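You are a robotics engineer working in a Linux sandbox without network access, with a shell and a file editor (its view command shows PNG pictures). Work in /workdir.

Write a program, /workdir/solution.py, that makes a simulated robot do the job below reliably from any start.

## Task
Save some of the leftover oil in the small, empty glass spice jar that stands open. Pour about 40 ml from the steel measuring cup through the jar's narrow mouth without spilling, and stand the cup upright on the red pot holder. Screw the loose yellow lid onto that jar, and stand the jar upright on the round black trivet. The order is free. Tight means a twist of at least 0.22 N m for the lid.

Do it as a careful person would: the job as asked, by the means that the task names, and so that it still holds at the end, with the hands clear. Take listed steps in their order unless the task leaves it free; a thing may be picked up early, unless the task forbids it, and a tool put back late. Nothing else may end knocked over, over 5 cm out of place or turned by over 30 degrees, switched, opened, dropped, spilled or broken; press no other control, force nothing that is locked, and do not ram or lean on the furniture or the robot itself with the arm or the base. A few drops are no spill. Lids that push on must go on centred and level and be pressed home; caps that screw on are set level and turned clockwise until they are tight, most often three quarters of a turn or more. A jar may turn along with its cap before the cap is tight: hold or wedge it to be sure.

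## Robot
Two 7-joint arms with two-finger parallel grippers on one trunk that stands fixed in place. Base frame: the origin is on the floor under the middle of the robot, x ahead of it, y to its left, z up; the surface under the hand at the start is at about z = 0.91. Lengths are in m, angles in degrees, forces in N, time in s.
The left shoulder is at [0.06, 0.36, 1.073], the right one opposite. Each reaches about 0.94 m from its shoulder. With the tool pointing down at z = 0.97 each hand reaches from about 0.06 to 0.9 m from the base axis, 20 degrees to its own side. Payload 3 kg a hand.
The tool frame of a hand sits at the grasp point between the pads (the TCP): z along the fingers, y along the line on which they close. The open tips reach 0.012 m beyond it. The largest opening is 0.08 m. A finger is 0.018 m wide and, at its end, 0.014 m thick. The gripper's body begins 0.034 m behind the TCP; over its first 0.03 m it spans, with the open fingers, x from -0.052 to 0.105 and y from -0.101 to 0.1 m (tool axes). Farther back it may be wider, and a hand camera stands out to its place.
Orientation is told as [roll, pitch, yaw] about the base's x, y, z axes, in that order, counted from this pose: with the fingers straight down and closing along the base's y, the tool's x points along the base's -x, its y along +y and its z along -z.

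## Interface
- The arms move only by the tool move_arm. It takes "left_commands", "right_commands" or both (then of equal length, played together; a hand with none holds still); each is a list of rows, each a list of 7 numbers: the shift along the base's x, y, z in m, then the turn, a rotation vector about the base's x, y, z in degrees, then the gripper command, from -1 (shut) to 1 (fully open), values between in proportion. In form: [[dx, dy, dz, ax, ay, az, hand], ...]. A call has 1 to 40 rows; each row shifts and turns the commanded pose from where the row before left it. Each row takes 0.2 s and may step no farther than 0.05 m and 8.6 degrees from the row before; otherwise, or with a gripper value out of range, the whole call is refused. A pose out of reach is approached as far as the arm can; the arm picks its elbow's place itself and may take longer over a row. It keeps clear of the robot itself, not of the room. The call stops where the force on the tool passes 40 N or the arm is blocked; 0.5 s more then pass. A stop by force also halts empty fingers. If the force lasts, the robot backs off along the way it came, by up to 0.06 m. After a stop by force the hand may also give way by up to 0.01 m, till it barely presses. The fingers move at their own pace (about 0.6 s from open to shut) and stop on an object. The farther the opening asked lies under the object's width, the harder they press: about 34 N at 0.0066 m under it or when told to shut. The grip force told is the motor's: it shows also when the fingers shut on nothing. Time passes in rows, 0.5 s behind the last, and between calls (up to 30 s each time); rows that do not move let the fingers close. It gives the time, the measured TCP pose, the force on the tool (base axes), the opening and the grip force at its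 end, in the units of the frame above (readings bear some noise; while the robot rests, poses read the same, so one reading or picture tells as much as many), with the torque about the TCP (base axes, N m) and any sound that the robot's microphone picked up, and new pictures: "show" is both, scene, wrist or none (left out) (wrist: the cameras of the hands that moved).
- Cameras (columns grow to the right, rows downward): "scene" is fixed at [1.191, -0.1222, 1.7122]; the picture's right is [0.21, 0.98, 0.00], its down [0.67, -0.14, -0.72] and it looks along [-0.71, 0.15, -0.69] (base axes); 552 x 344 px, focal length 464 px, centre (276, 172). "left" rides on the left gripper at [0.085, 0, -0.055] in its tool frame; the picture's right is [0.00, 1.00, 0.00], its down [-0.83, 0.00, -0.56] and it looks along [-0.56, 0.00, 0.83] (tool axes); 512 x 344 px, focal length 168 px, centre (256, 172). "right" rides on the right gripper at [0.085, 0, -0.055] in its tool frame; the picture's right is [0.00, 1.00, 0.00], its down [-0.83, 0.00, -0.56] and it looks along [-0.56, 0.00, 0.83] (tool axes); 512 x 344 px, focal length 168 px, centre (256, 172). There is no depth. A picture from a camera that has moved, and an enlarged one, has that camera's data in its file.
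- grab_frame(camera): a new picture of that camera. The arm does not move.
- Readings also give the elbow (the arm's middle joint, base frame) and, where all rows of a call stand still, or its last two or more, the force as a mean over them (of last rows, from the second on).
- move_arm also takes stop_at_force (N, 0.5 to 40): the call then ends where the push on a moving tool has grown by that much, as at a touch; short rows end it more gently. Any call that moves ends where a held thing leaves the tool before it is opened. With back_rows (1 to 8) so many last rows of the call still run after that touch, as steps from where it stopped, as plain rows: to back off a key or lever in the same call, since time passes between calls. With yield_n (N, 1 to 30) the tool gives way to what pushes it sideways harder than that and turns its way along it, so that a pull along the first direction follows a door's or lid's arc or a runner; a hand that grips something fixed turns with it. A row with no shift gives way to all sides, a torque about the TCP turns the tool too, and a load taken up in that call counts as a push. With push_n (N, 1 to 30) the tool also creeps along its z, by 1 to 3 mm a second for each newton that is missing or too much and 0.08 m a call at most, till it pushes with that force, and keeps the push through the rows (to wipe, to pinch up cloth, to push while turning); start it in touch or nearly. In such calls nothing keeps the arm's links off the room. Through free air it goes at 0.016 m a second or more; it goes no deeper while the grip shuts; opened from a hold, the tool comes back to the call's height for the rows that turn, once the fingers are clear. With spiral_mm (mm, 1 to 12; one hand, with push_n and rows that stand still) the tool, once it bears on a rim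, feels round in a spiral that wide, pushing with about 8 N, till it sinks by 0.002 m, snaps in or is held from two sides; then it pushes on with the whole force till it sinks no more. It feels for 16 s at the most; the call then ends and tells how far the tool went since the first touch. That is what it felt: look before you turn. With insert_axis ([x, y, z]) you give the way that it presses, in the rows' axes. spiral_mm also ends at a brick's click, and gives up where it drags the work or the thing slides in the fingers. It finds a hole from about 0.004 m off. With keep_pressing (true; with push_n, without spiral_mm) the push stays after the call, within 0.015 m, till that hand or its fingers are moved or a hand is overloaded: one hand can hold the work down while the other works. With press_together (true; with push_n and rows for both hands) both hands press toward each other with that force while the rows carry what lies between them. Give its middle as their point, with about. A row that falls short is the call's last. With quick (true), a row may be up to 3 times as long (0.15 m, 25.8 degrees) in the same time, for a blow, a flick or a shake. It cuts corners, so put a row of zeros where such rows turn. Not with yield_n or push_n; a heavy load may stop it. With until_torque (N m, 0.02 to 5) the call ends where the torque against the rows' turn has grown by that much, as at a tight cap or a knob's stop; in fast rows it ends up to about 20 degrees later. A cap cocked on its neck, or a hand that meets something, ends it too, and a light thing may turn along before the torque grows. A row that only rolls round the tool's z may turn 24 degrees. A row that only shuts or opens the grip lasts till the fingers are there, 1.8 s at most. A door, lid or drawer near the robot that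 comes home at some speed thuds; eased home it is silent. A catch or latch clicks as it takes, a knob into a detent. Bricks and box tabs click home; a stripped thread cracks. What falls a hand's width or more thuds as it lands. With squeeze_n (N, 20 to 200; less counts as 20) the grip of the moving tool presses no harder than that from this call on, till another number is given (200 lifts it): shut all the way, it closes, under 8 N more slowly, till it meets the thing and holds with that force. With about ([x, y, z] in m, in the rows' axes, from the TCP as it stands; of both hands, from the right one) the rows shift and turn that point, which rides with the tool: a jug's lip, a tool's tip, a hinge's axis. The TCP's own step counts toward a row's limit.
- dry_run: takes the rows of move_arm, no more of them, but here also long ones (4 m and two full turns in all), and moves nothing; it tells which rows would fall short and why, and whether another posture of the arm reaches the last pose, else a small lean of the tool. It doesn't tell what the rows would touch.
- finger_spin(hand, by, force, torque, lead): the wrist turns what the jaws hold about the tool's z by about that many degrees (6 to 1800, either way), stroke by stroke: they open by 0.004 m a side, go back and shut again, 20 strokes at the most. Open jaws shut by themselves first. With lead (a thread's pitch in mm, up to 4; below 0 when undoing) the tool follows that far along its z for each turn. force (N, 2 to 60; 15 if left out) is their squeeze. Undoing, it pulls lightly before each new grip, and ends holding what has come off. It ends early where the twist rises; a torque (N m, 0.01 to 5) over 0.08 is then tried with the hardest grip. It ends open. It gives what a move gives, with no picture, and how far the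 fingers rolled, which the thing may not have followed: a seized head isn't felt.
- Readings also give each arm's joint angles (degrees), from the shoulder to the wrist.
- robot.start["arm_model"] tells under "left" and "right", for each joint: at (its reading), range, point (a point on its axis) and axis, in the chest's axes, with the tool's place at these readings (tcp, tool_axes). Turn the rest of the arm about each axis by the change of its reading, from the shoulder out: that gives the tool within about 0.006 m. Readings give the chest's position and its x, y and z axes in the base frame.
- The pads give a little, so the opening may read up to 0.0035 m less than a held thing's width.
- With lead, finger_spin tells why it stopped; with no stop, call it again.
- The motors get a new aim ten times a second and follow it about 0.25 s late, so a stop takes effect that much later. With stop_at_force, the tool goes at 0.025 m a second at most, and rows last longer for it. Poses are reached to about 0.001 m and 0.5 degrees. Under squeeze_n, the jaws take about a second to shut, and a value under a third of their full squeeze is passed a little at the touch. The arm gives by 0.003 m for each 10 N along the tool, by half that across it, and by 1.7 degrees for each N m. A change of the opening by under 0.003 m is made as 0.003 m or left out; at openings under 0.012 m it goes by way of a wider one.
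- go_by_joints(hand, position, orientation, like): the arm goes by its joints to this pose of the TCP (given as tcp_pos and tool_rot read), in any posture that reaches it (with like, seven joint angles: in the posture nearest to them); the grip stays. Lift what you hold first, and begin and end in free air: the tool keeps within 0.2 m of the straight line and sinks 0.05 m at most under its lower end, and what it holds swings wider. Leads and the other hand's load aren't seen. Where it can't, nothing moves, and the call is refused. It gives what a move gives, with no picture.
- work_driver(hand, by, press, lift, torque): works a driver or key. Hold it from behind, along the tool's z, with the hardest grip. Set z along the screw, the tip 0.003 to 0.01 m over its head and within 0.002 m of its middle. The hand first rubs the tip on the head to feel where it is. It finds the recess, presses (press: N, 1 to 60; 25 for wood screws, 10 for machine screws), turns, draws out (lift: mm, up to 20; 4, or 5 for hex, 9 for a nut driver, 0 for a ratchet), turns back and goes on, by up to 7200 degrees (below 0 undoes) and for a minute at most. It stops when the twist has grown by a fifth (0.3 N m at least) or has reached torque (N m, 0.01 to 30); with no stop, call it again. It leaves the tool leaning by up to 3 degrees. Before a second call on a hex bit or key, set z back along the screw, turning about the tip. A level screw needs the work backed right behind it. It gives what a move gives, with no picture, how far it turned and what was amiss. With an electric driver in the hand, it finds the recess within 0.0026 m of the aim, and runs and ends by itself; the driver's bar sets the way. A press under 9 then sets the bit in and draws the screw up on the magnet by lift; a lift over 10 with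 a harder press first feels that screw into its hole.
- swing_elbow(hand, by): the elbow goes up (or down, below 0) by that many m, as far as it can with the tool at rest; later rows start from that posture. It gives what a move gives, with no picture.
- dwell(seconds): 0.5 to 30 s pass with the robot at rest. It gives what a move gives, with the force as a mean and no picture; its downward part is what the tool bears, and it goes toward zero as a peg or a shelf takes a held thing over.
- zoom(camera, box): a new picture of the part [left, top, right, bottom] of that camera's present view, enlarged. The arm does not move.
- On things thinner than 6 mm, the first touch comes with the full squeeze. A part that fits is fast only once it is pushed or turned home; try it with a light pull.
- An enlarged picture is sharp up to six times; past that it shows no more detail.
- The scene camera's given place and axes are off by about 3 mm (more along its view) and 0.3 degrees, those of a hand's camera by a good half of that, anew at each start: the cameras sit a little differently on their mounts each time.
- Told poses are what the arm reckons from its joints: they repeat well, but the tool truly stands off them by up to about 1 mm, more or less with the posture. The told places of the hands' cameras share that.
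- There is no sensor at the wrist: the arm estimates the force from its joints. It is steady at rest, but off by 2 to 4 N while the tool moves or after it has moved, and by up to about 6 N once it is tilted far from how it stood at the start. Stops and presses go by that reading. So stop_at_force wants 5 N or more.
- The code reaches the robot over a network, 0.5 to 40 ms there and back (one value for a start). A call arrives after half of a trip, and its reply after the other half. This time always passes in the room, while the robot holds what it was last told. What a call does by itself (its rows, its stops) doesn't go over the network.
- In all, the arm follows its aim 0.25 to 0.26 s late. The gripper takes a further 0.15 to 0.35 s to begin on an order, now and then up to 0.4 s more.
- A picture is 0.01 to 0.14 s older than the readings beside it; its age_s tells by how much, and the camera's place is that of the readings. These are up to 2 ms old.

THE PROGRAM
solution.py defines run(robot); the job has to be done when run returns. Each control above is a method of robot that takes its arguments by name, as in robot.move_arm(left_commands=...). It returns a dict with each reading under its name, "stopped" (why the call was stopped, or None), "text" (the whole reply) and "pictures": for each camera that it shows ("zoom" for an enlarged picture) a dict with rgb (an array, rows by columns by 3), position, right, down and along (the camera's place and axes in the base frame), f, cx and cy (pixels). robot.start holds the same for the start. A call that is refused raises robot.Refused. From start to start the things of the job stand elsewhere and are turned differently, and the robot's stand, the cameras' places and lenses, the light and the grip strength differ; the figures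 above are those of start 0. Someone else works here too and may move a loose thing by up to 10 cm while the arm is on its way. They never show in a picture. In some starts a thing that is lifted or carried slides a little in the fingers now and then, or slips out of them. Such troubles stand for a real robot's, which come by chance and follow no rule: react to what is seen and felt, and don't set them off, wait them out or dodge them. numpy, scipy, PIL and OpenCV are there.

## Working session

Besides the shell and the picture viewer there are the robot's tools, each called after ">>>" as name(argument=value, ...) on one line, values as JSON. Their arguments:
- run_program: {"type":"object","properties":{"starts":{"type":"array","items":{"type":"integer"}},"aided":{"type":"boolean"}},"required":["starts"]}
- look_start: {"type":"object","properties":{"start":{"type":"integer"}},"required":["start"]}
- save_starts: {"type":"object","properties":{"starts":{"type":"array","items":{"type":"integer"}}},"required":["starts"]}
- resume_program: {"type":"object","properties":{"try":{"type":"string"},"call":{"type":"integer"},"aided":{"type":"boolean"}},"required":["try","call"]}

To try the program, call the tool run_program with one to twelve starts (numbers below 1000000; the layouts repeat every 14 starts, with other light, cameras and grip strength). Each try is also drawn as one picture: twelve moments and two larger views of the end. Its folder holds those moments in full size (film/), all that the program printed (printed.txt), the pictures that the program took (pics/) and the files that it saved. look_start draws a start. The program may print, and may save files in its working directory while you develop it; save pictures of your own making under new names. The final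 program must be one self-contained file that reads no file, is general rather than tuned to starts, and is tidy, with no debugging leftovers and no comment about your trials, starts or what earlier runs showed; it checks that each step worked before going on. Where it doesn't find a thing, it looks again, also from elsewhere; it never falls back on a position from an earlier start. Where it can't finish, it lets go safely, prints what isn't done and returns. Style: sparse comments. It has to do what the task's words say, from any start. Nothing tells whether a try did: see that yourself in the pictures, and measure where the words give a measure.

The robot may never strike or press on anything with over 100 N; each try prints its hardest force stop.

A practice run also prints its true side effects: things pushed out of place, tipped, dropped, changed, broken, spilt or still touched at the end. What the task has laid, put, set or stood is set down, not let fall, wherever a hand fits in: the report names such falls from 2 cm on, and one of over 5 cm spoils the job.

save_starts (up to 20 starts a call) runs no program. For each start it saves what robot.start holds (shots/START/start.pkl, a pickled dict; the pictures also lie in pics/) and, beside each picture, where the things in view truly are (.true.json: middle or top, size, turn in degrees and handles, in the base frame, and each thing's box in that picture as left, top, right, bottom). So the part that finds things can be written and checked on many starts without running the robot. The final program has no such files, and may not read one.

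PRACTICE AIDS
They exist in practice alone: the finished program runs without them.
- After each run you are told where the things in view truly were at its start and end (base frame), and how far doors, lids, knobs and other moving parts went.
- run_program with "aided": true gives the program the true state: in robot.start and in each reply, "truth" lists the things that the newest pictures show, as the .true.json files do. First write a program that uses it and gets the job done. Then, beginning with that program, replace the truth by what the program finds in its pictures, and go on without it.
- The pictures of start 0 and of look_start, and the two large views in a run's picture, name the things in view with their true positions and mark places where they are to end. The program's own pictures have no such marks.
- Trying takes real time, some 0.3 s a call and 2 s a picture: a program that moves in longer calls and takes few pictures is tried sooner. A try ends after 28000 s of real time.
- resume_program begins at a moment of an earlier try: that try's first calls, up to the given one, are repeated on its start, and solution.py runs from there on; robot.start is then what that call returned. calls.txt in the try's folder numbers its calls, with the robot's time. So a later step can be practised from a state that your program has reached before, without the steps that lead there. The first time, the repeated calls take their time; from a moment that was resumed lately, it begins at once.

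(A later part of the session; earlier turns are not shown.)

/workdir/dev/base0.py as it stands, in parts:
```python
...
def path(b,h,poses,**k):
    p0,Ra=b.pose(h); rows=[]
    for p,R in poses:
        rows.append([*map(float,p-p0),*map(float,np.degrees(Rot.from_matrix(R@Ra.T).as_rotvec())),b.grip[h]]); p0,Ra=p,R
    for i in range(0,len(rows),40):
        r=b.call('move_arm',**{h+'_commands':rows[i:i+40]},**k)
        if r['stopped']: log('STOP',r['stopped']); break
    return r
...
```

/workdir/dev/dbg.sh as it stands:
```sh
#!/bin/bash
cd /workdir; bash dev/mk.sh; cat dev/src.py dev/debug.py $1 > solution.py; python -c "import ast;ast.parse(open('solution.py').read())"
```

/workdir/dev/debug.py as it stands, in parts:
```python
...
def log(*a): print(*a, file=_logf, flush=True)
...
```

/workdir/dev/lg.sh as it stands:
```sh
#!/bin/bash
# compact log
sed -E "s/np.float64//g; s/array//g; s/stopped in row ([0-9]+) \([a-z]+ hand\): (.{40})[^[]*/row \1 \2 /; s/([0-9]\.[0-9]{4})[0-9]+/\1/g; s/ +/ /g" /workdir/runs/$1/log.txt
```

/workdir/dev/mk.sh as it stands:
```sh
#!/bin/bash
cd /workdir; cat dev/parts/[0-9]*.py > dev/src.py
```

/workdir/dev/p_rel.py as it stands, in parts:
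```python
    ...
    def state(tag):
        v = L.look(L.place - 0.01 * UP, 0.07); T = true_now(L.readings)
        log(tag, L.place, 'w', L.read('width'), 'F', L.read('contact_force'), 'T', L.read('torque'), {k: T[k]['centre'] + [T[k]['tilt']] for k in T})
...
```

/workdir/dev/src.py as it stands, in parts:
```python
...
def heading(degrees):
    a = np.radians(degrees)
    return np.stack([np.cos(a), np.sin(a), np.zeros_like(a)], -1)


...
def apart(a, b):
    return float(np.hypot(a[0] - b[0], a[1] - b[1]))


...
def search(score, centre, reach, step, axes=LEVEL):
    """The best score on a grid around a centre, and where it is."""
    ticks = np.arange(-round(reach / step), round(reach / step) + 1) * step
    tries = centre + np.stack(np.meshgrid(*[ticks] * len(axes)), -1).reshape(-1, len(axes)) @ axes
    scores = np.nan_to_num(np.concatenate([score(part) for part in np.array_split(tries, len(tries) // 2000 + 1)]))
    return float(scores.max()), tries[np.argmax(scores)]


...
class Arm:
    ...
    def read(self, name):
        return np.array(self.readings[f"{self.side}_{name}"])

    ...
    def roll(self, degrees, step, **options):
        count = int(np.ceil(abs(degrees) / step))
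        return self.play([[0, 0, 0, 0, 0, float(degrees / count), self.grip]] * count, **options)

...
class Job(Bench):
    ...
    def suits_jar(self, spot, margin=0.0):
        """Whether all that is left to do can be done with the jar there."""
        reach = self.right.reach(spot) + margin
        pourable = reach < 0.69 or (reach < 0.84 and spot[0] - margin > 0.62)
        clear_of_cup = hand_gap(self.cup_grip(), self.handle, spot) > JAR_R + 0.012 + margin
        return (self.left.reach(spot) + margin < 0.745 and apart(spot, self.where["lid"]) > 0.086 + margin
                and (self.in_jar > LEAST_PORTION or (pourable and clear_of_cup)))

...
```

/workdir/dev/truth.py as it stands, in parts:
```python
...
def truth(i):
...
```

```bash
cd /workdir; cat dev/truth.py; cat > dev/firstfind.py <<'E'
import sys,re,numpy as np
sys.path.insert(0,'dev')
from truth import *
for d in sys.argv[1:]:
    st=int(d.split('start')[1]); T=truth(st%14+14); 
    try: L=open(d+'/log.txt').read().split('\n')
    except: continue
    first={}; name=None
    for l in L:
        m=re.match(r">> find \['(\w+)'\]",l)
        if m: name=m.group(1)
        m=re.match(r"<< find \[(.*)\]",l)
        if m and name not in first: first[name]=np.array(m.group(1).split(),float)
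    print(d,{k:round(float(np.hypot(*(v[:2]-np.array(T[k])[:2])))*1e3) for k,v in first.items() if k in T})
E
python dev/firstfind.py runs/023_* runs/028_* runs/029_*
```

```text
import json,pickle,numpy as np,glob
def truth(i):
    T={}
    for k in range(i%14,40,14):
      for c in('scene','left','right'):
        for t in json.load(open(f'/workdir/shots/{k}/pics/000_{c}.true.json'))['things']:
            if 'centre' not in t: continue
            n=t['name']
            if n=='lid' and t['centre'][2]>0.95: n='lid2'
            T[n]=t
    c=T['measuring cup']; d=np.array([np.cos(np.radians(c['yaw'])),np.sin(np.radians(c['yaw']))])
    return dict(cup=np.array(c['centre'][:2])-0.0435*d,yaw=c['yaw'],jar=np.array(T['paprika jar']['centre'][:2]),lid=np.array(T['lid']['centre'][:2]),
        pad=np.array(T['pot holder']['centre'][:2]),trivet=np.array(T['trivet']['centre'][:2]),all=T)
def start(i): return pickle.load(open(f'/workdir/shots/{i}/start.pkl','rb'))
runs/023_start1 {'jar': 1, 'cup': 3, 'pad': 13, 'lid': 0}
runs/023_start10 {'jar': 1, 'cup': 1}
runs/023_start11 {'jar': 1, 'cup': 2, 'pad': 10, 'lid': 1, 'trivet': 5}
runs/023_start12 {'jar': 0, 'cup': 2, 'pad': 12, 'lid': 1, 'trivet': 4}
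runs/023_start13 {'jar': 1, 'cup': 2, 'pad': 10, 'lid': 1, 'trivet': 2}
runs/023_start2 {'jar': 1, 'cup': 1, 'pad': 13, 'lid': 2, 'trivet': 3}
runs/023_start4 {'jar': 1, 'cup': 2, 'pad': 10, 'lid': 1, 'trivet': 2}
runs/023_start5 {'jar': 1, 'cup': 1, 'pad': 10, 'lid': 0, 'trivet': 1}
runs/023_start6 {'jar': 1, 'cup': 2, 'pad': 10, 'lid': 1, 'trivet': 3}
runs/023_start7 {'jar': 2, 'cup': 2, 'pad': 13, 'lid': 2, 'trivet': 3}
runs/023_start8 {'jar': 1, 'cup': 2, 'pad': 10, 'lid': 1, 'trivet': 1}
runs/023_start9 {'jar': 0, 'cup': 1, 'pad': 10, 'lid': 0, 'trivet': 4}
runs/028_start14 {'jar': 1, 'cup': 0, 'pad': 14, 'lid': 1, 'trivet': 2}
runs/028_start15 {'jar': 0, 'cup': 2, 'pad': 10, 'lid': 0, 'trivet': 4}
runs/028_start16 {'jar': 0, 'cup': 1, 'pad': 13, 'lid': 0, 'trivet': 4}
runs/028_start17 {'jar': 0, 'cup': 1, 'pad': 15, 'lid': 1, 'trivet': 4}
runs/028_start18 {'jar': 1, 'cup': 2, 'pad': 13, 'lid': 1, 'trivet': 4}
runs/028_start19 {}
runs/028_start20 {'jar': 0, 'cup': 2, 'pad': 10, 'lid': 0, 'trivet': 3}
runs/028_start21 {'jar': 1, 'cup': 1, 'pad': 13, 'lid': 1, 'trivet': 2}
runs/028_start22 {'jar': 1, 'cup': 2, 'pad': 11, 'lid': 1, 'trivet': 2}
runs/028_start23 {'jar': 1, 'cup': 1, 'pad': 10, 'lid': 1, 'trivet': 2}
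runs/028_start24 {'jar': 0, 'cup': 1, 'pad': 10, 'lid': 0, 'trivet': 3}
runs/028_start25 {'jar': 0, 'cup': 1, 'pad': 13, 'lid': 1, 'trivet': 4}
runs/029_start103 {'jar': 1, 'cup': 2, 'pad': 10, 'lid': 1, 'trivet': 3}
runs/029_start104 {'jar': 0, 'cup': 1, 'pad': 10, 'lid': 0, 'trivet': 3}
runs/029_start105 {'jar': 0, 'cup': 2, 'pad': 10, 'lid': 0, 'trivet': 2}
runs/029_start106 {'jar': 1, 'cup': 2, 'pad': 13, 'lid': 1, 'trivet': 3}
runs/029_start107 {'jar': 0, 'cup': 1, 'pad': 13, 'lid': 1, 'trivet': 3}
runs/029_start108 {'jar': 1, 'cup': 1, 'pad': 10, 'lid': 1, 'trivet': 2}
runs/029_start109 {'jar': 1, 'cup': 2, 'pad': 10, 'lid': 1, 'trivet': 2}
runs/029_start110 {'jar': 0, 'cup': 1, 'pad': 10, 'lid': 1, 'trivet': 2}
runs/029_start111 {'jar': 0, 'cup': 2, 'pad': 10, 'lid': 0, 'trivet': 4}
runs/029_start112 {'jar': 0, 'cup': 1, 'pad': 14, 'lid': 0, 'trivet': 4}
runs/029_start113 {'jar': 1, 'cup': 0, 'pad': 10, 'lid': 1, 'trivet': 2}
runs/029_start114 {'jar': 1, 'cup': 2, 'pad': 11, 'lid': 0, 'trivet': 2}
```

```bash
cd /workdir; python - <<'E'
import re,glob,numpy as np
for d in sorted(glob.glob('runs/028_*')+glob.glob('runs/029_*')):
    L=open(d+'/log.txt').read().split('\n'); out=[];on=False; base=None
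    for l in L:
        if 'right open_to [0.0]' in l:
            m=re.search(r'Tz (\S+) (\S+)',l); base=(float(m.group(1))-float(m.group(2)))/2
        if '>> turn_until' in l: on=True; out.append('|')
        if '<< turn_until' in l: on=False
        if on and ' roll ' in l:
            m=re.search(r'g (\S+) F.*Tz (\S+) (\S+)',l); g=m.group(1); out.append('%.2f'%((float(m.group(2))-float(m.group(3)))/2-base))
    vols=[float(x) for x in re.findall(r'fit_cup_oil \[\] -> \(\S+, np.float64\(([\d.]+)\)',open(d+'/log.txt').read())]
    print(d[5:],'full %.0f'%(np.median(vols[:4]) if vols else 0),' '.join(out),g)
E
```

```text
028_start14 full 48 | 0.08 0.11 0.26 0.32 0.29 0.41 0.41 0.66 0.47 0.52 0.40 0.64 18.8
028_start15 full 48 | -0.02 0.03 0.18 0.27 0.34 0.47 0.23 0.39 0.59 0.72 0.65 1.07 24.8
028_start16 full 51 | 0.02 0.05 0.08 0.08 0.10 0.18 0.10 0.18 0.25 0.43 0.53 0.56 0.69 0.54 0.39 0.27 0.37 20.2
028_start17 full 51 | 0.02 -0.03 0.01 0.05 0.02 0.05 0.02 0.13 0.19 0.18 0.29 0.28 0.32 0.45 0.55 0.68 0.51 0.59 0.67 25.8
028_start18 full 58 | -0.01 0.08 0.16 0.25 0.37 0.39 0.51 0.53 0.58 0.53 0.60 22.1
028_start19 full 0  22.1
028_start20 full 48 | -0.05 0.04 -0.08 0.08 0.14 0.24 0.33 0.45 0.45 0.48 0.27 0.11 0.49 0.37 0.44 0.34 0.47 0.46 15.6
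028_start21 full 55 | -0.10 0.01 0.14 0.13 0.23 0.38 0.35 0.41 0.54 0.51 0.51 0.44 0.24 0.83 26.2
028_start22 full 51 | 0.06 0.10 0.11 0.15 0.16 0.24 0.32 0.47 0.56 0.34 0.26 0.64 0.67 0.65 17.1
028_start23 full 54 | 0.09 0.07 0.09 0.13 0.15 0.43 -0.21 0.57 0.62 0.71 0.55 0.55 0.58 17.5
028_start24 full 48 | 0.01 0.08 0.07 0.07 0.14 0.23 0.27 0.46 0.79 0.69 0.56 0.48 0.86 20.2
028_start25 full 52 | 0.06 0.03 0.03 0.11 0.17 0.14 0.18 0.19 0.36 0.34 0.30 0.22 0.38 0.25 0.27 0.31 0.38 0.44 0.37 0.30 0.13 0.48 0.39 0.29 0.37 0.40 19.1
029_start103 full 53 | 0.03 0.10 0.23 0.38 0.52 0.52 0.77 0.87 0.82 21.5
029_start104 full 55 | 0.07 0.18 0.16 0.41 0.42 0.46 0.39 0.48 0.74 0.74 17.7
029_start105 full 56 | 0.02 0.03 0.09 0.09 0.10 0.12 0.12 0.01 0.00 -0.04 -0.01 0.07 0.12 0.24 0.35 0.48 0.50 0.60 0.77 0.52 0.99 23.5
029_start106 full 48 | -0.01 0.10 0.18 0.19 0.33 0.37 0.49 0.76 0.58 0.45 0.43 0.62 18.1
029_start107 full 55 | 0.10 0.15 0.11 0.26 0.29 0.46 0.56 0.39 0.79 0.65 0.49 20.6
029_start108 full 51 | -0.03 -0.01 -0.04 -0.08 -0.05 0.04 0.29 0.38 0.38 0.41 0.64 0.58 0.44 0.46 0.58 15.1
029_start109 full 49 | 0.08 0.17 0.20 0.22 0.33 0.36 0.68 0.55 0.47 0.35 0.70 0.55 19.4
029_start110 full 55 | 0.05 0.02 0.01 0.09 0.01 0.06 0.14 0.22 0.38 0.37 0.39 0.38 0.39 0.44 0.58 0.59 0.41 0.50 15.2
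029_start111 full 55 | 0.04 0.04 0.06 0.02 0.00 -0.06 0.09 0.20 0.27 0.29 0.28 0.42 0.38 0.42 0.39 0.44 0.56 0.50 0.43 0.39 18.3
029_start112 full 52 | 0.16 0.12 0.21 0.32 0.30 0.44 0.40 0.75 0.60 0.53 0.38 0.61 22.0
029_start113 full 44 | 0.00 0.03 0.05 -0.04 0.07 0.20 0.36 0.57 0.50 0.68 0.58 0.67 21.3
029_start114 full 51 | 0.09 0.06 0.11 0.24 0.32 0.47 0.47 0.61 0.71 0.78 19.6
```

```bash
cd /workdir; cat > dev/p_perturb.py <<'E'


# ================= belief perturbations
import os as _os
_rng = np.random.default_rng(int.from_bytes(_os.urandom(4), 'little'))
def _once(method, name, chance):
    f = getattr(Job, method); state = [_rng.random() < chance]
    def g(self, *a, **k):
        if state[0]:
            state[0] = False
            for _ in range(200):
                new = self.where[name] + _rng.uniform(0.02, 0.1) * heading(_rng.uniform(0, 360))
                size = dict(jar=0.025, cup=0.045, lid=0.02, pad=0.1, trivet=0.09)
                if all(apart(new, self.where[o]) > size[o] + size[name] for o in size if o != name) and 0.38 < new[0] < 0.8 \
                        and (name != 'jar' or method == 'take_jar' or self.suits_jar(new)): break
            log('PERTURB', method, name, self.where[name], '->', new); self.where[name] = new
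            if name == 'cup': self.handle_votes = np.roll(self.handle_votes, int(_rng.uniform(-60, 60)))
        return f(self, *a, **k)
    setattr(Job, method, g)
for _m, _n, _c in (('fill_jar', 'jar', .3), ('fill_jar', 'cup', .3), ('take_jar', 'jar', .5), ('take_cup', 'cup', .4), ('pour', 'jar', .4), ('put_cup_down', 'pad', .4),
               ('cap_jar', 'lid', .3), ('take_lid', 'lid', .4), ('set_lid_on', 'jar', .4), ('stand_jar', 'trivet', .4)):
    _once(_m, _n, _c)
_find = Job.find; _trivet = [_rng.random() < 0.4]
def _find_wrong(self, arm, name):
    foot = _find(self, arm, name)
    if name == 'trivet' and _trivet[0]:
        _trivet[0] = False; foot = self.where[name] = foot + _rng.uniform(0.02, 0.1) * heading(_rng.uniform(90, 270)); log('PERTURB found trivet', foot)
    return foot
Job.find = _find_wrong
E
bash dev/dbg.sh dev/p_perturb.py
```

```text
(no output)
```

>>> run_program(starts=[26,27,28,29,30,31,32,33,34,35], aided=true)

```text
start 26: the program ran to its end; ended at 679 s after 414 calls; force stops 0; side effects: none; picture: runs/030_start26/film.png
truly, at the start (base frame, m): measuring cup middle [0.74, -0.129, 0.936], turned -126.0 degrees; paprika jar middle [0.787, 0.09, 0.96], turned 97.0 degrees; pot holder middle [0.63, -0.34, 0.916], turned 90.0 degrees; trivet top [0.669, 0.244, 0.928], turned -8.0 degrees; lid middle [0.59, -0.48, 1.004], turned 90.0 degrees; oregano jar middle [0.59, -0.48, 0.96], turned 90.0 degrees; trivet middle [0.669, 0.244, 0.919], turned -8.0 degrees; lid middle [0.57, 0.07, 0.919], turned 90.0 degrees
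truly, at the end (base frame, m): measuring cup middle [0.648, -0.294, 0.947], turned 75.0 degrees; paprika jar middle [0.671, 0.25, 0.978], turned -101.0 degrees; pot holder middle [0.63, -0.34, 0.916], turned 90.0 degrees; trivet top [0.669, 0.244, 0.928], turned -8.0 degrees; lid middle [0.59, -0.48, 1.004], turned 90.0 degrees; pepper mill middle [0.53, -0.7, 1.0], turned 90.0 degrees; oregano jar middle [0.59, -0.48, 0.96], turned 90.0 degrees; salt shaker middle [0.58, -0.62, 0.954], turned 90.0 degrees
truly, parts that move: heat dial turns from 0 (shut) to 180 (open) degrees: 0 at the start, 0 to 0 on the way, 0 at the end; kitchen timer's dial turns from 0 (shut) to 355 (open) degrees: 0 at the start, 0 to 0 on the way, 0 at the end
Trying again: the cup is not where it was.
Trying again: the jar is not under the cup.
Trying again: the jar is not under the lid.
Done.

start 27: the program ran to its end; ended at 592 s after 334 calls; force stops 0; side effects: none; picture: runs/030_start27/film.png
truly, at the start (base frame, m): measuring cup middle [0.485, -0.022, 0.936], turned -90.0 degrees; paprika jar middle [0.629, 0.002, 0.96], turned 162.0 degrees; pot holder middle [0.63, -0.29, 0.916], turned 90.0 degrees; trivet top [0.786, 0.239, 0.928], turned -107.0 degrees; lid middle [0.59, -0.43, 1.004], turned 90.0 degrees; oregano jar middle [0.59, -0.43, 0.96], turned 90.0 degrees; lid middle [0.57, 0.12, 0.919], turned 90.0 degrees
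truly, at the end (base frame, m): measuring cup middle [0.651, -0.248, 0.947], turned 75.0 degrees; paprika jar middle [0.78, 0.235, 0.978], turned -12.0 degrees; pot holder middle [0.63, -0.29, 0.916], turned 90.0 degrees; trivet top [0.786, 0.239, 0.928], turned -107.0 degrees; lid middle [0.55, -0.75, 1.087], turned 90.0 degrees; pepper mill middle [0.53, -0.65, 1.0], turned 90.0 degrees; lid middle [0.59, -0.43, 1.004], turned 90.0 degrees; salt shaker middle [0.58, -0.57, 0.954], turned 90.0 degrees; oregano jar middle [0.59, -0.43, 0.96], turned 90.0 degrees; hot sauce bottle middle [0.55, -0.75, 1.001], turned 90.0 degrees
truly, parts that move: heat dial turns from 0 (shut) to 180 (open) degrees: 0 at the start, 0 to 0 on the way, 0 at the end; kitchen timer's dial turns from 0 (shut) to 355 (open) degrees: 0 at the start, 0 to 0 on the way, 0 at the end
Trying again: the jar is not under the cup.
Trying again: the jar is not under the lid.
Done.

start 28: the program ran to its end; ended at 697 s after 419 calls; force stops 0; side effects: none; picture: runs/030_start28/film.png
truly, at the start (base frame, m): measuring cup middle [0.466, -0.008, 0.936], turned -79.0 degrees; paprika jar middle [0.683, 0.045, 0.96], turned 35.0 degrees; pot holder middle [0.484, -0.272, 0.916], turned -13.0 degrees; trivet top [0.718, 0.281, 0.928], turned 23.0 degrees; lid middle [0.54, -0.43, 1.004], turned 90.0 degrees; trivet middle [0.718, 0.281, 0.919], turned 23.0 degrees; lid middle [0.52, 0.12, 0.919], turned 90.0 degrees; oregano jar middle [0.54, -0.43, 0.96], turned 90.0 degrees; heat dial middle [0.956, -0.226, 0.978], turned to 0.0 degrees (shut 0.0, open 180.0); stoneware crock middle [1.0, -0.1, 1.043], turned -19.0 degrees
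truly, at the end (base frame, m): measuring cup middle [0.49, -0.24, 0.947], turned 75.0 degrees; paprika jar middle [0.722, 0.281, 0.978], turned -118.0 degrees; pot holder middle [0.484, -0.272, 0.916], turned -13.0 degrees; trivet top [0.718, 0.281, 0.928], turned 23.0 degrees; lid middle [0.54, -0.43, 1.004], turned 90.0 degrees; pepper mill middle [0.48, -0.65, 1.0], turned 90.0 degrees; salt shaker middle [0.53, -0.57, 0.954], turned 90.0 degrees; oregano jar middle [0.54, -0.43, 0.96], turned 90.0 degrees
truly, parts that move: heat dial turns from 0 (shut) to 180 (open) degrees: 0 at the start, 0 to 0 on the way, 0 at the end; kitchen timer's dial turns from 0 (shut) to 355 (open) degrees: 0 at the start, 0 to 0 on the way, 0 at the end
Trying again: the cup does not sit well in the hand.
Trying again: the lid is not where it was.
Trying again: the jar is not under the lid.
Trying again: the trivet has moved.
Done.

start 29: the program ran to its end; ended at 614 s after 419 calls; force stops 0; side effects: none; picture: runs/030_start29/film.png
truly, at the start (base frame, m): measuring cup middle [0.679, -0.052, 0.936], turned 1.0 degrees; paprika jar middle [0.525, 0.224, 0.96], turned -126.0 degrees; pot holder middle [0.58, -0.29, 0.916], turned 90.0 degrees; trivet top [0.754, 0.271, 0.928], turned 148.0 degrees; lid middle [0.54, -0.43, 1.004], turned 90.0 degrees; oregano jar middle [0.54, -0.43, 0.96], turned 90.0 degrees; lid middle [0.52, 0.12, 0.919], turned 90.0 degrees; trivet middle [0.754, 0.271, 0.919], turned 148.0 degrees
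truly, at the end (base frame, m): measuring cup middle [0.566, -0.194, 0.947], turned 75.0 degrees; paprika jar middle [0.649, 0.16, 0.96], turned -132.0 degrees; pot holder middle [0.58, -0.29, 0.916], turned 90.0 degrees; trivet top [0.754, 0.271, 0.928], turned 148.0 degrees; lid middle [0.5, -0.75, 1.087], turned 90.0 degrees; lid middle [0.54, -0.43, 1.004], turned 90.0 degrees; pepper mill middle [0.48, -0.65, 1.0], turned 90.0 degrees; salt shaker middle [0.53, -0.57, 0.954], turned 90.0 degrees; oregano jar middle [0.54, -0.43, 0.96], turned 90.0 degrees; hot sauce bottle middle [0.5, -0.75, 1.001], turned 90.0 degrees
truly, parts that move: heat dial turns from 0 (shut) to 180 (open) degrees: 0 at the start, 0 to 0 on the way, 0 at the end; kitchen timer's dial turns from 0 (shut) to 355 (open) degrees: 0 at the start, 0 to 0 on the way, 0 at the end
Trying again: the jar is not where it was.
Trying again: the cup is not on the pot holder.
Trying again: the cup is not on the pot holder.
Trying again: the cup is not on the pot holder.
Trying again: the cup is not on the pot holder.
Trying again: the cup is not on the pot holder.
Not done: standing the cup on the pot holder, screwing the lid on, standing the jar on the trivet.

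start 30: the program ran to its end; ended at 468 s after 273 calls; force stops 0; side effects: none; picture: runs/030_start30/film.png
truly, at the start (base frame, m): measuring cup middle [0.684, -0.072, 0.936], turned -105.0 degrees; paprika jar middle [0.439, -0.032, 0.96], turned 164.0 degrees; pot holder middle [0.58, -0.34, 0.916], turned 90.0 degrees; trivet top [0.703, 0.206, 0.928], turned -98.0 degrees; lid middle [0.54, -0.48, 1.004], turned 90.0 degrees; oregano jar middle [0.54, -0.48, 0.96], turned 90.0 degrees; lid middle [0.52, 0.07, 0.919], turned 90.0 degrees
truly, at the end (base frame, m): measuring cup middle [0.601, -0.295, 0.947], turned 75.0 degrees; paprika jar middle [0.705, 0.208, 0.978], turned 6.0 degrees; pot holder middle [0.58, -0.34, 0.916], turned 90.0 degrees; trivet top [0.703, 0.206, 0.928], turned -98.0 degrees; lid middle [0.54, -0.48, 1.004], turned 90.0 degrees; pepper mill middle [0.48, -0.7, 1.0], turned 90.0 degrees; oregano jar middle [0.54, -0.48, 0.96], turned 90.0 degrees; salt shaker middle [0.53, -0.62, 0.954], turned 90.0 degrees
truly, parts that move: heat dial turns from 0 (shut) to 180 (open) degrees: 0 at the start, 0 to 0 on the way, 0 at the end; kitchen timer's dial turns from 0 (shut) to 355 (open) degrees: 0 at the start, 0 to 0 on the way, 0 at the end
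Trying again: the cup is not where it was.
Trying again: the lid is not where it was.
Done.

start 31: the program ran to its end; ended at 593 s after 338 calls; force stops 0; side effects: none; picture: runs/030_start31/film.png
truly, at the start (base frame, m): measuring cup middle [0.406, 0.008, 0.936], turned 162.0 degrees; paprika jar middle [0.386, 0.151, 0.96], turned 133.0 degrees; pot holder middle [0.484, -0.213, 0.916], turned -17.0 degrees; trivet top [0.629, 0.232, 0.928], turned -59.0 degrees; trivet middle [0.629, 0.232, 0.919], turned -59.0 degrees; lid middle [0.47, 0.12, 0.919], turned 90.0 degrees
truly, at the end (base frame, m): measuring cup middle [0.494, -0.187, 0.947], turned 75.0 degrees; paprika jar middle [0.633, 0.232, 0.978], turned -43.0 degrees; pot holder middle [0.484, -0.213, 0.916], turned -17.0 degrees; trivet top [0.629, 0.232, 0.928], turned -59.0 degrees; lid middle [0.49, -0.43, 1.004], turned 90.0 degrees; pepper mill middle [0.43, -0.65, 1.0], turned 90.0 degrees; salt shaker middle [0.48, -0.57, 0.954], turned 90.0 degrees; oregano jar middle [0.49, -0.43, 0.96], turned 90.0 degrees
truly, parts that move: heat dial turns from 0 (shut) to 180 (open) degrees: 0 at the start, 0 to 0 on the way, 0 at the end; kitchen timer's dial turns from 0 (shut) to 355 (open) degrees: 0 at the start, 0 to 0 on the way, 0 at the end
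Trying again: the cup could not be held over the jar.
Trying again: the lid is not where it was.
Done.

start 32: the program ran to its end; ended at 634 s after 406 calls; force stops 0; side effects: none; picture: runs/030_start32/film.png
truly, at the start (base frame, m): measuring cup middle [0.442, 0.011, 0.936], turned 46.0 degrees; paprika jar middle [0.57, 0.062, 0.96], turned 164.0 degrees; pot holder middle [0.53, -0.24, 0.916], turned 90.0 degrees; trivet top [0.563, 0.347, 0.928], turned -110.0 degrees; trivet middle [0.563, 0.347, 0.919], turned -110.0 degrees; lid middle [0.49, -0.38, 1.004], turned 90.0 degrees; lid middle [0.47, 0.17, 0.919], turned 90.0 degrees; oregano jar middle [0.49, -0.38, 0.96], turned 90.0 degrees
truly, at the end (base frame, m): measuring cup middle [0.549, -0.199, 0.947], turned 74.0 degrees; paprika jar middle [0.565, 0.348, 0.978], turned 4.0 degrees; pot holder middle [0.53, -0.24, 0.916], turned 90.0 degrees; trivet top [0.563, 0.347, 0.928], turned -110.0 degrees; lid middle [0.45, -0.7, 1.087], turned 90.0 degrees; pepper mill middle [0.43, -0.6, 1.0], turned 90.0 degrees; lid middle [0.49, -0.38, 1.004], turned 90.0 degrees; salt shaker middle [0.48, -0.52, 0.954], turned 90.0 degrees; hot sauce bottle middle [0.45, -0.7, 1.001], turned 90.0 degrees; lid middle [0.565, 0.348, 1.022], turned 114.0 degrees; oregano jar middle [0.49, -0.38, 0.96], turned 90.0 degrees
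truly, parts that move: heat dial turns from 0 (shut) to 180 (open) degrees: 0 at the start, 0 to 0 on the way, 0 at the end; kitchen timer's dial turns from 0 (shut) to 355 (open) degrees: 0 at the start, 0 to 0 on the way, 0 at the end
Trying again: the cup is not where it was.
Trying again: the jar is not under the cup.
Trying again: the lid is not where it was.
Trying again: the jar is not under the lid.
Done.

start 33: the program ran to its end; ended at 306 s after 232 calls; force stops 0; side effects: none; picture: runs/030_start33/film.png
truly, at the start (base frame, m): measuring cup middle [0.603, -0.022, 0.936], turned -140.0 degrees; paprika jar middle [0.794, 0.037, 0.96], turned -112.0 degrees; pot holder middle [0.63, -0.29, 0.916], turned 90.0 degrees; trivet top [0.729, 0.235, 0.928], turned -13.0 degrees; lid middle [0.59, -0.43, 1.004], turned 90.0 degrees; oregano jar middle [0.59, -0.43, 0.96], turned 90.0 degrees; lid middle [0.57, 0.12, 0.919], turned 90.0 degrees; trivet middle [0.729, 0.235, 0.919], turned -13.0 degrees; salt shaker middle [0.58, -0.57, 0.954], turned 90.0 degrees
truly, at the end (base frame, m): measuring cup middle [0.646, -0.239, 0.947], turned 75.0 degrees; paprika jar middle [0.71, 0.09, 0.96], turned -112.0 degrees; pot holder middle [0.63, -0.29, 0.916], turned 90.0 degrees; trivet top [0.729, 0.235, 0.928], turned -13.0 degrees; lid middle [0.55, -0.75, 1.087], turned 90.0 degrees; pepper mill middle [0.53, -0.65, 1.0], turned 90.0 degrees; lid middle [0.59, -0.43, 1.004], turned 90.0 degrees; salt shaker middle [0.58, -0.57, 0.954], turned 90.0 degrees; oregano jar middle [0.59, -0.43, 0.96], turned 90.0 degrees; hot sauce bottle middle [0.55, -0.75, 1.001], turned 90.0 degrees
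truly, parts that move: heat dial turns from 0 (shut) to 180 (open) degrees: 0 at the start, 0 to 0 on the way, 0 at the end; kitchen timer's dial turns from 0 (shut) to 355 (open) degrees: 0 at the start, 0 to 0 on the way, 0 at the end
Trying again: the jar is not where it was.
Trying again: the cup is not where it was.
Trying again: the right hand did not get where it should.
Trying again: the jar is not under the cup.
Trying again: the right hand did not get where it should.
Not done: pouring the oil, standing the cup on the pot holder, screwing the lid on, standing the jar on the trivet.

start 34: the program ran to its end; ended at 675 s after 422 calls; force stops 0; side effects: none; picture: runs/030_start34/film.png
truly, at the start (base frame, m): measuring cup middle [0.455, -0.063, 0.936], turned -36.0 degrees; paprika jar middle [0.717, 0.169, 0.96], turned 18.0 degrees; pot holder middle [0.58, -0.29, 0.916], turned 90.0 degrees; trivet top [0.49, 0.274, 0.928], turned -156.0 degrees; trivet middle [0.49, 0.274, 0.919], turned -156.0 degrees; lid middle [0.52, 0.12, 0.919], turned 90.0 degrees
truly, at the end (base frame, m): measuring cup middle [0.612, -0.26, 0.946], turned 76.0 degrees; paprika jar middle [0.49, 0.273, 0.978], turned -169.0 degrees; pot holder middle [0.58, -0.29, 0.916], turned 90.0 degrees; trivet top [0.49, 0.274, 0.928], turned -156.0 degrees; lid middle [0.54, -0.43, 1.004], turned 90.0 degrees; pepper mill middle [0.48, -0.65, 1.0], turned 90.0 degrees; lid middle [0.49, 0.273, 1.022], turned 126.0 degrees; salt shaker middle [0.53, -0.57, 0.954], turned 90.0 degrees; oregano jar middle [0.54, -0.43, 0.96], turned 90.0 degrees
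truly, parts that move: kitchen timer's dial turns from 0 (shut) to 355 (open) degrees: 0 at the start, 0 to 0 on the way, 0 at the end; heat dial turns from 0 (shut) to 180 (open) degrees: 0 at the start, 0 to 0 on the way, 0 at the end
Trying again: the jar is not where it was.
Trying again: the jar is not under the cup.
Trying again: the trivet has moved.
Done.

start 35: the program ran to its end; ended at 585 s after 343 calls; force stops 0; side effects: none; picture: runs/030_start35/film.png
truly, at the start (base frame, m): measuring cup middle [0.551, -0.08, 0.936], turned -68.0 degrees; paprika jar middle [0.699, -0.009, 0.96], turned -30.0 degrees; pot holder middle [0.63, -0.29, 0.916], turned 90.0 degrees; trivet top [0.798, 0.217, 0.928], turned 83.0 degrees; lid middle [0.59, -0.43, 1.004], turned 90.0 degrees; oregano jar middle [0.59, -0.43, 0.96], turned 90.0 degrees; lid middle [0.57, 0.12, 0.919], turned 90.0 degrees; salt shaker middle [0.58, -0.57, 0.954], turned 90.0 degrees
truly, at the end (base frame, m): measuring cup middle [0.648, -0.246, 0.947], turned 74.0 degrees; paprika jar middle [0.777, 0.218, 0.978], turned 169.0 degrees; pot holder middle [0.63, -0.29, 0.916], turned 90.0 degrees; trivet top [0.798, 0.217, 0.928], turned 83.0 degrees; pepper mill middle [0.53, -0.65, 1.0], turned 90.0 degrees; lid middle [0.59, -0.43, 1.004], turned 90.0 degrees; salt shaker middle [0.58, -0.57, 0.954], turned 90.0 degrees; oregano jar middle [0.59, -0.43, 0.96], turned 90.0 degrees
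truly, parts that move: heat dial turns from 0 (shut) to 180 (open) degrees: 0 at the start, 0 to 0 on the way, 0 at the end; kitchen timer's dial turns from 0 (shut) to 355 (open) degrees: 0 at the start, 0 to 0 on the way, 0 at the end
Trying again: the cup is not where it was.
Trying again: the cup does not sit well in the hand.
Trying again: the lid is not where it was.
Done.
```

```bash
cd /workdir; bash dev/lg.sh 030_start29 | grep -E "PERTURB|TROUBLE|candidates|<< find|see_pad|put_cup" | cut -c1-200 | sed -n 6,60p
```

```text
<< find [0.5252 0.2236 0.91 ]
<< find [ 0.6373 -0.0528 0.91 ]
<< find [0.525 0.2237 0.91 ]
PERTURB take_jar jar [0.525 0.2237 0.91 ] -> [0.5 0.1964 0.91 ]
TROUBLE the jar is not where it was
<< find [0.525 0.2235 0.91 ]
<< find [ 0.6373 -0.053 0.91 ]
<< find [0.5251 0.2235 0.91 ]
<< find [0.6484 0.1608 0.91 ]
PERTURB put_cup_down pad [ 0.59 -0.2875 0.91 ] -> [ 0.5629 -0.3005 0.91 ]
>> put_cup_down []
>> see_pad_from_afar []
 candidates ['pad'] -> [(0.6497, ([ 0.555, -0.235])), (0.3884, ([ 0.5925, -0.2 ])), (0.3817, ([ 0.5275, -0.1925]))]
<< see_pad_from_afar False
>> see_pad_from_afar []
 candidates ['pad'] -> [(0.6504, ([ 0.555, -0.235])), (0.3886, ([ 0.5975, -0.2075])), (0.3831, ([ 0.5975, -0.2625]))]
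<< see_pad_from_afar True
<< find [0.6488 0.1607 0.91 ]
 candidates ['pad'] -> [(0.5798, ([ 0.5925, -0.31 ])), (0.4358, ([ 0.59, -0.26])), (0.3620, ([ 0.55 , -0.3375]))]
<< find [ 0.5925 -0.31 0.91 ]
<< find [ 0.556 -0.2355 0.922 ]
>> put_cup_down []
>> see_pad_from_afar []
 candidates ['pad'] -> [(0.6491, ([ 0.555, -0.235])), (0.3872, ([ 0.5925, -0.2 ])), (0.3803, ([ 0.5975, -0.2625]))]
<< see_pad_from_afar False
>> see_pad_from_afar []
 candidates ['pad'] -> [(0.6507, ([ 0.555, -0.235])), (0.3890, ([ 0.5925, -0.2 ])), (0.3821, ([ 0.5325, -0.19 ]))]
<< see_pad_from_afar True
 candidates ['pad'] -> [(0.5831, ([ 0.5925, -0.31 ])), (0.4408, ([ 0.59, -0.26])), (0.3618, ([ 0.55 , -0.3375]))]
<< find [ 0.5925 -0.31 0.91 ]
<< find [ 0.5553 -0.2375 0.922 ]
TROUBLE the cup is not on the pot holder
 candidates ['pad'] -> [(0.6022, ([ 0.595, -0.295])), (0.3826, ([ 0.6325, -0.33 ])), (0.3792, ([ 0.5725, -0.34 ]))]
<< find [ 0.595 -0.295 0.91 ]
<< find [ 0.5555 -0.2368 0.922 ]
>> put_cup_down []
>> see_pad_from_afar []
 candidates ['pad'] -> [(0.6495, ([ 0.555, -0.235])), (0.3843, ([ 0.5925, -0.2 ])), (0.3811, ([ 0.5125, -0.2075]))]
<< see_pad_from_afar False
>> see_pad_from_afar []
 candidates ['pad'] -> [(0.6488, ([ 0.555, -0.235])), (0.3862, ([ 0.5925, -0.2 ])), (0.3823, ([ 0.5275, -0.1925]))]
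<< see_pad_from_afar True
 candidates ['pad'] -> [(0.5783, ([ 0.5925, -0.31 ])), (0.4339, ([ 0.59, -0.26])), (0.3580, ([ 0.55 , -0.3375]))]
<< find [ 0.5925 -0.31 0.91 ]
<< find [ 0.5548 -0.236 0.922 ]
TROUBLE the cup is not on the pot holder
 candidates ['pad'] -> [(0.5993, ([ 0.595 , -0.2975])), (0.3754, ([ 0.6375, -0.325 ])), (0.3686, ([ 0.5725, -0.3425]))]
<< find [ 0.595 -0.2975 0.91 ]
<< find [ 0.5553 -0.2363 0.922 ]
>> put_cup_down []
>> see_pad_from_afar []
 candidates ['pad'] -> [(0.6499, ([ 0.555, -0.235])), (0.3825, ([ 0.5925, -0.2 ])), (0.3808, ([ 0.5125, -0.2075]))]
<< see_pad_from_afar False
>> see_pad_from_afar []
 candidates ['pad'] -> [(0.6486, ([ 0.555, -0.235])), (0.3863, ([ 0.5925, -0.2 ])), (0.3805, ([ 0.5275, -0.1925]))]
```

```bash
cd /workdir; for s in 33 28 35 31; do echo == $s; bash dev/lg.sh 030_start$s | grep -E -B4 "TROUBLE the (right|cup does|cup could)" | cut -c1-330;  bash dev/lg.sh 030_start$s | grep PERTURB; done
```

```text
== 33
[023] t=156 look right take_cup at [ 0.5935 -0.031 0.9586] yaw 221 q [ 20 20 12 108 -5 51 -185] elb [ 0.23 -0.28 1.34] {'cup': [0.603, -0.022, 0.936, -140.0, 0], 'jar': [0.71, 0.09, 0.96, -112.0, 0], 'lid': [0.57, 0.12, 0.919, 90.0, 0]}
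 fit_cup [0.01] -> (0.9737, ([0.6345, 0.0055, 0.91 ]))
 . right open_to [0.0] {} at [ 0.5935 -0.031 0.9587] yaw 220.6 w 0.0168 g 26.5 F [-0.4 -1.1 0.2] Tz 0.06 -0.04 t=157
 !! right move_arm row 5 the held thing left the tool; the comman ['stopped in row 5 (right hand): the held thing left the tool; the commanded pose is now the measured one'] [ 0.5933 -0.0306 1.01 ] 0.0
TROUBLE the right hand did not get where it should
--
[041] t=292 look right take_cup at [ 0.6469 -0.2357 0.9708] yaw 75 q [ 9 15 2 114 0 50 -62] elb [ 0.22 -0.33 1.36] {'cup': [0.644, -0.247, 0.947, 75.0, 1], 'jar': [0.71, 0.09, 0.96, -112.0, 0], 'lid': [0.57, 0.12, 0.919, 90.0, 0]}
 fit_cup [0.01] -> (0.9424, ([ 0.6335, -0.288 , 0.922 ]))
 . right open_to [0.0] {} at [ 0.6468 -0.2357 0.9709] yaw 75.1 w 0.0172 g 26.8 F [-0.1 -0.3 0.4] Tz 0.14 0.01 t=294
 !! right move_arm row 5 the held thing left the tool; the comman ['stopped in row 5 (right hand): the held thing left the tool; the commanded pose is now the measured one'] [ 0.6467 -0.2355 1.0164] 0.0
TROUBLE the right hand did not get where it should
PERTURB fill_jar cup [0.635 0.005 0.91 ] -> [ 0.6358 -0.0319 0.91 ]
PERTURB take_jar jar [0.7944 0.0362 0.91 ] -> [ 0.7933 -0.0127 0.91 ]
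PERTURB take_cup cup [0.6353 0.0043 0.91 ] -> [ 0.7161 -0.0074 0.91 ]
PERTURB pour jar [0.7104 0.0894 0.91 ] -> [0.698 0.0535 0.91 ]
== 28
 fit_cup_oil [] -> (0.3235, (50.7249))
>> tip [32, 1.5]
[012] t=84 look right see_held_cup at [0.6463 0.0048 1.0576] yaw 214 q [ 20 33 26 77 -44 85 -159] elb [ 0.27 -0.24 1.3 ] {'cup': [0.664, 0.006, 1.042, -140.0, 32], 'jar': [0.684, 0.044, 0.96, 35.0, 2], 'lid': [0.52, 0.12, 0.919, 90.0, 0]}
 fit_held_cup [] -> ((0.4044), ([ 0.0519, 0.0017, -0.0111]), -9.9027)
TROUBLE the cup does not sit well in the hand
--
 candidates ['pad'] -> [(0.6726, ([ 0.4825, -0.2825])), (0.4057, ([ 0.525, -0.255])), (0.3808, ([ 0.44, -0.31]))]
<< see_pad_from_afar True
[013] t=108 look right see_held_cup at [ 0.4942 -0.2285 0.9955] yaw 75 q [ -8 -12 24 143 12 45 -67] elb [ 0.07 -0.33 1.4 ] {'cup': [0.49, -0.244, 0.978, 75.0, 12], 'jar': [0.683, 0.045, 0.96, 36.0, 0], 'lid': [0.52, 0.12, 0.919, 90.0, 0]}
 fit_held_cup [] -> ((0.4183), ([ 0.0512, -0.002 , -0.0128]), -11.0265)
TROUBLE the cup does not sit well in the hand
PERTURB fill_jar cup [0.4575 0.0325 0.91 ] -> [0.4767 0.0135 0.91 ]
PERTURB pour jar [0.6832 0.0447 0.91 ] -> [0.6679 0.0673 0.91 ]
PERTURB take_lid lid [0.5201 0.1195 0.91 ] -> [0.4395 0.0609 0.91 ]
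PERTURB set_lid_on jar [0.6837 0.0446 0.91 ] -> [0.7498 0.1035 0.91 ]
PERTURB stand_jar trivet [0.71 0.2775 0.91 ] -> [0.7461 0.2165 0.91 ]
PERTURB found trivet [0.6762 0.3252 0.91 ]
== 35
 fit_cup_oil [] -> (0.3360, (52.8181))
>> tip [32, 1.5]
[018] t=114 look right see_held_cup at [ 0.6514 -0.034 1.0564] yaw 210 q [ 18 31 25 80 -43 86 -159] elb [ 0.26 -0.25 1.3 ] {'cup': [0.671, -0.033, 1.042, -142.0, 33], 'jar': [0.699, -0.007, 0.96, -30.0, 2], 'lid': [0.57, 0.12, 0.919, 90.0, 0]}
 fit_held_cup [] -> ((0.3768), ([ 0.0529, -0.0008, -0.0024]), 0.0332)
TROUBLE the cup does not sit well in the hand
--
 candidates ['pad'] -> [(0.6601, ([ 0.64 , -0.2925])), (0.3942, ([ 0.6025, -0.2575])), (0.3827, ([ 0.6025, -0.3275]))]
<< see_pad_from_afar True
[019] t=136 look right see_held_cup at [ 0.6519 -0.2324 0.9958] yaw 75 q [ -3 13 15 113 2 50 -64] elb [ 0.21 -0.35 1.36] {'cup': [0.648, -0.248, 0.979, 75.0, 11], 'jar': [0.699, -0.009, 0.96, -30.0, 0], 'lid': [0.57, 0.12, 0.919, 90.0, 0]}
 fit_held_cup [] -> ((0.3574), ([ 0.0509, 0.0012, -0.0116]), -9.4769)
TROUBLE the cup does not sit well in the hand
PERTURB fill_jar jar [ 0.7025 -0.01 0.91 ] -> [0.7027 0.0303 0.91 ]
PERTURB take_cup cup [ 0.535 -0.0405 0.91 ] -> [ 0.4736 -0.0894 0.91 ]
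PERTURB pour jar [ 0.6985 -0.0092 0.91 ] -> [0.6771 0.0282 0.91 ]
PERTURB take_lid lid [0.5693 0.1197 0.91 ] -> [0.6341 0.122 0.91 ]
PERTURB set_lid_on jar [ 0.6985 -0.0096 0.91 ] -> [0.7107 0.0068 0.91 ]
PERTURB stand_jar trivet [0.79 0.215 0.91 ] -> [0.7333 0.2555 0.91 ]
== 31
[012] t=114 look right see_held_cup at [0.6581 0.0559 1.0732] yaw 4 q [ 53 37 -28 68 17 78 22] elb [ 0.24 -0.18 1.28] {'cup': [0.654, 0.057, 1.046, 4.0, 17], 'jar': [0.572, 0.052, 0.962, 135.0, 9], 'lid': [0.47, 0.12, 0.919, 90.0, 0]}
 fit_held_cup [] -> ((0.8007), ([ 0.0523, -0.0001, 0.0161]), 19.2748)
>> tip [11, 1.5]
 !! right move_arm None ['right hand out of reach, approached as far as the arm can: row 4 (row 4: the arm is stretched; short by 0.002 m and 5.0 degrees)'] [0.6566 0.0545 1.072 ] 0.017
TROUBLE the cup could not be held over the jar
PERTURB fill_jar cup [ 0.445 -0.005 0.91 ] -> [0.4128 0.0336 0.91 ]
PERTURB pour jar [0.5803 0.0502 0.91 ] -> [0.6061 0.0081 0.91 ]
PERTURB put_cup_down pad [ 0.48 -0.22 0.91] -> [ 0.5057 -0.1928 0.91 ]
PERTURB take_lid lid [0.4699 0.1199 0.91 ] -> [0.5123 0.0765 0.91 ]
PERTURB stand_jar trivet [0.625 0.2275 0.91 ] -> [0.6062 0.2574 0.91 ]
```

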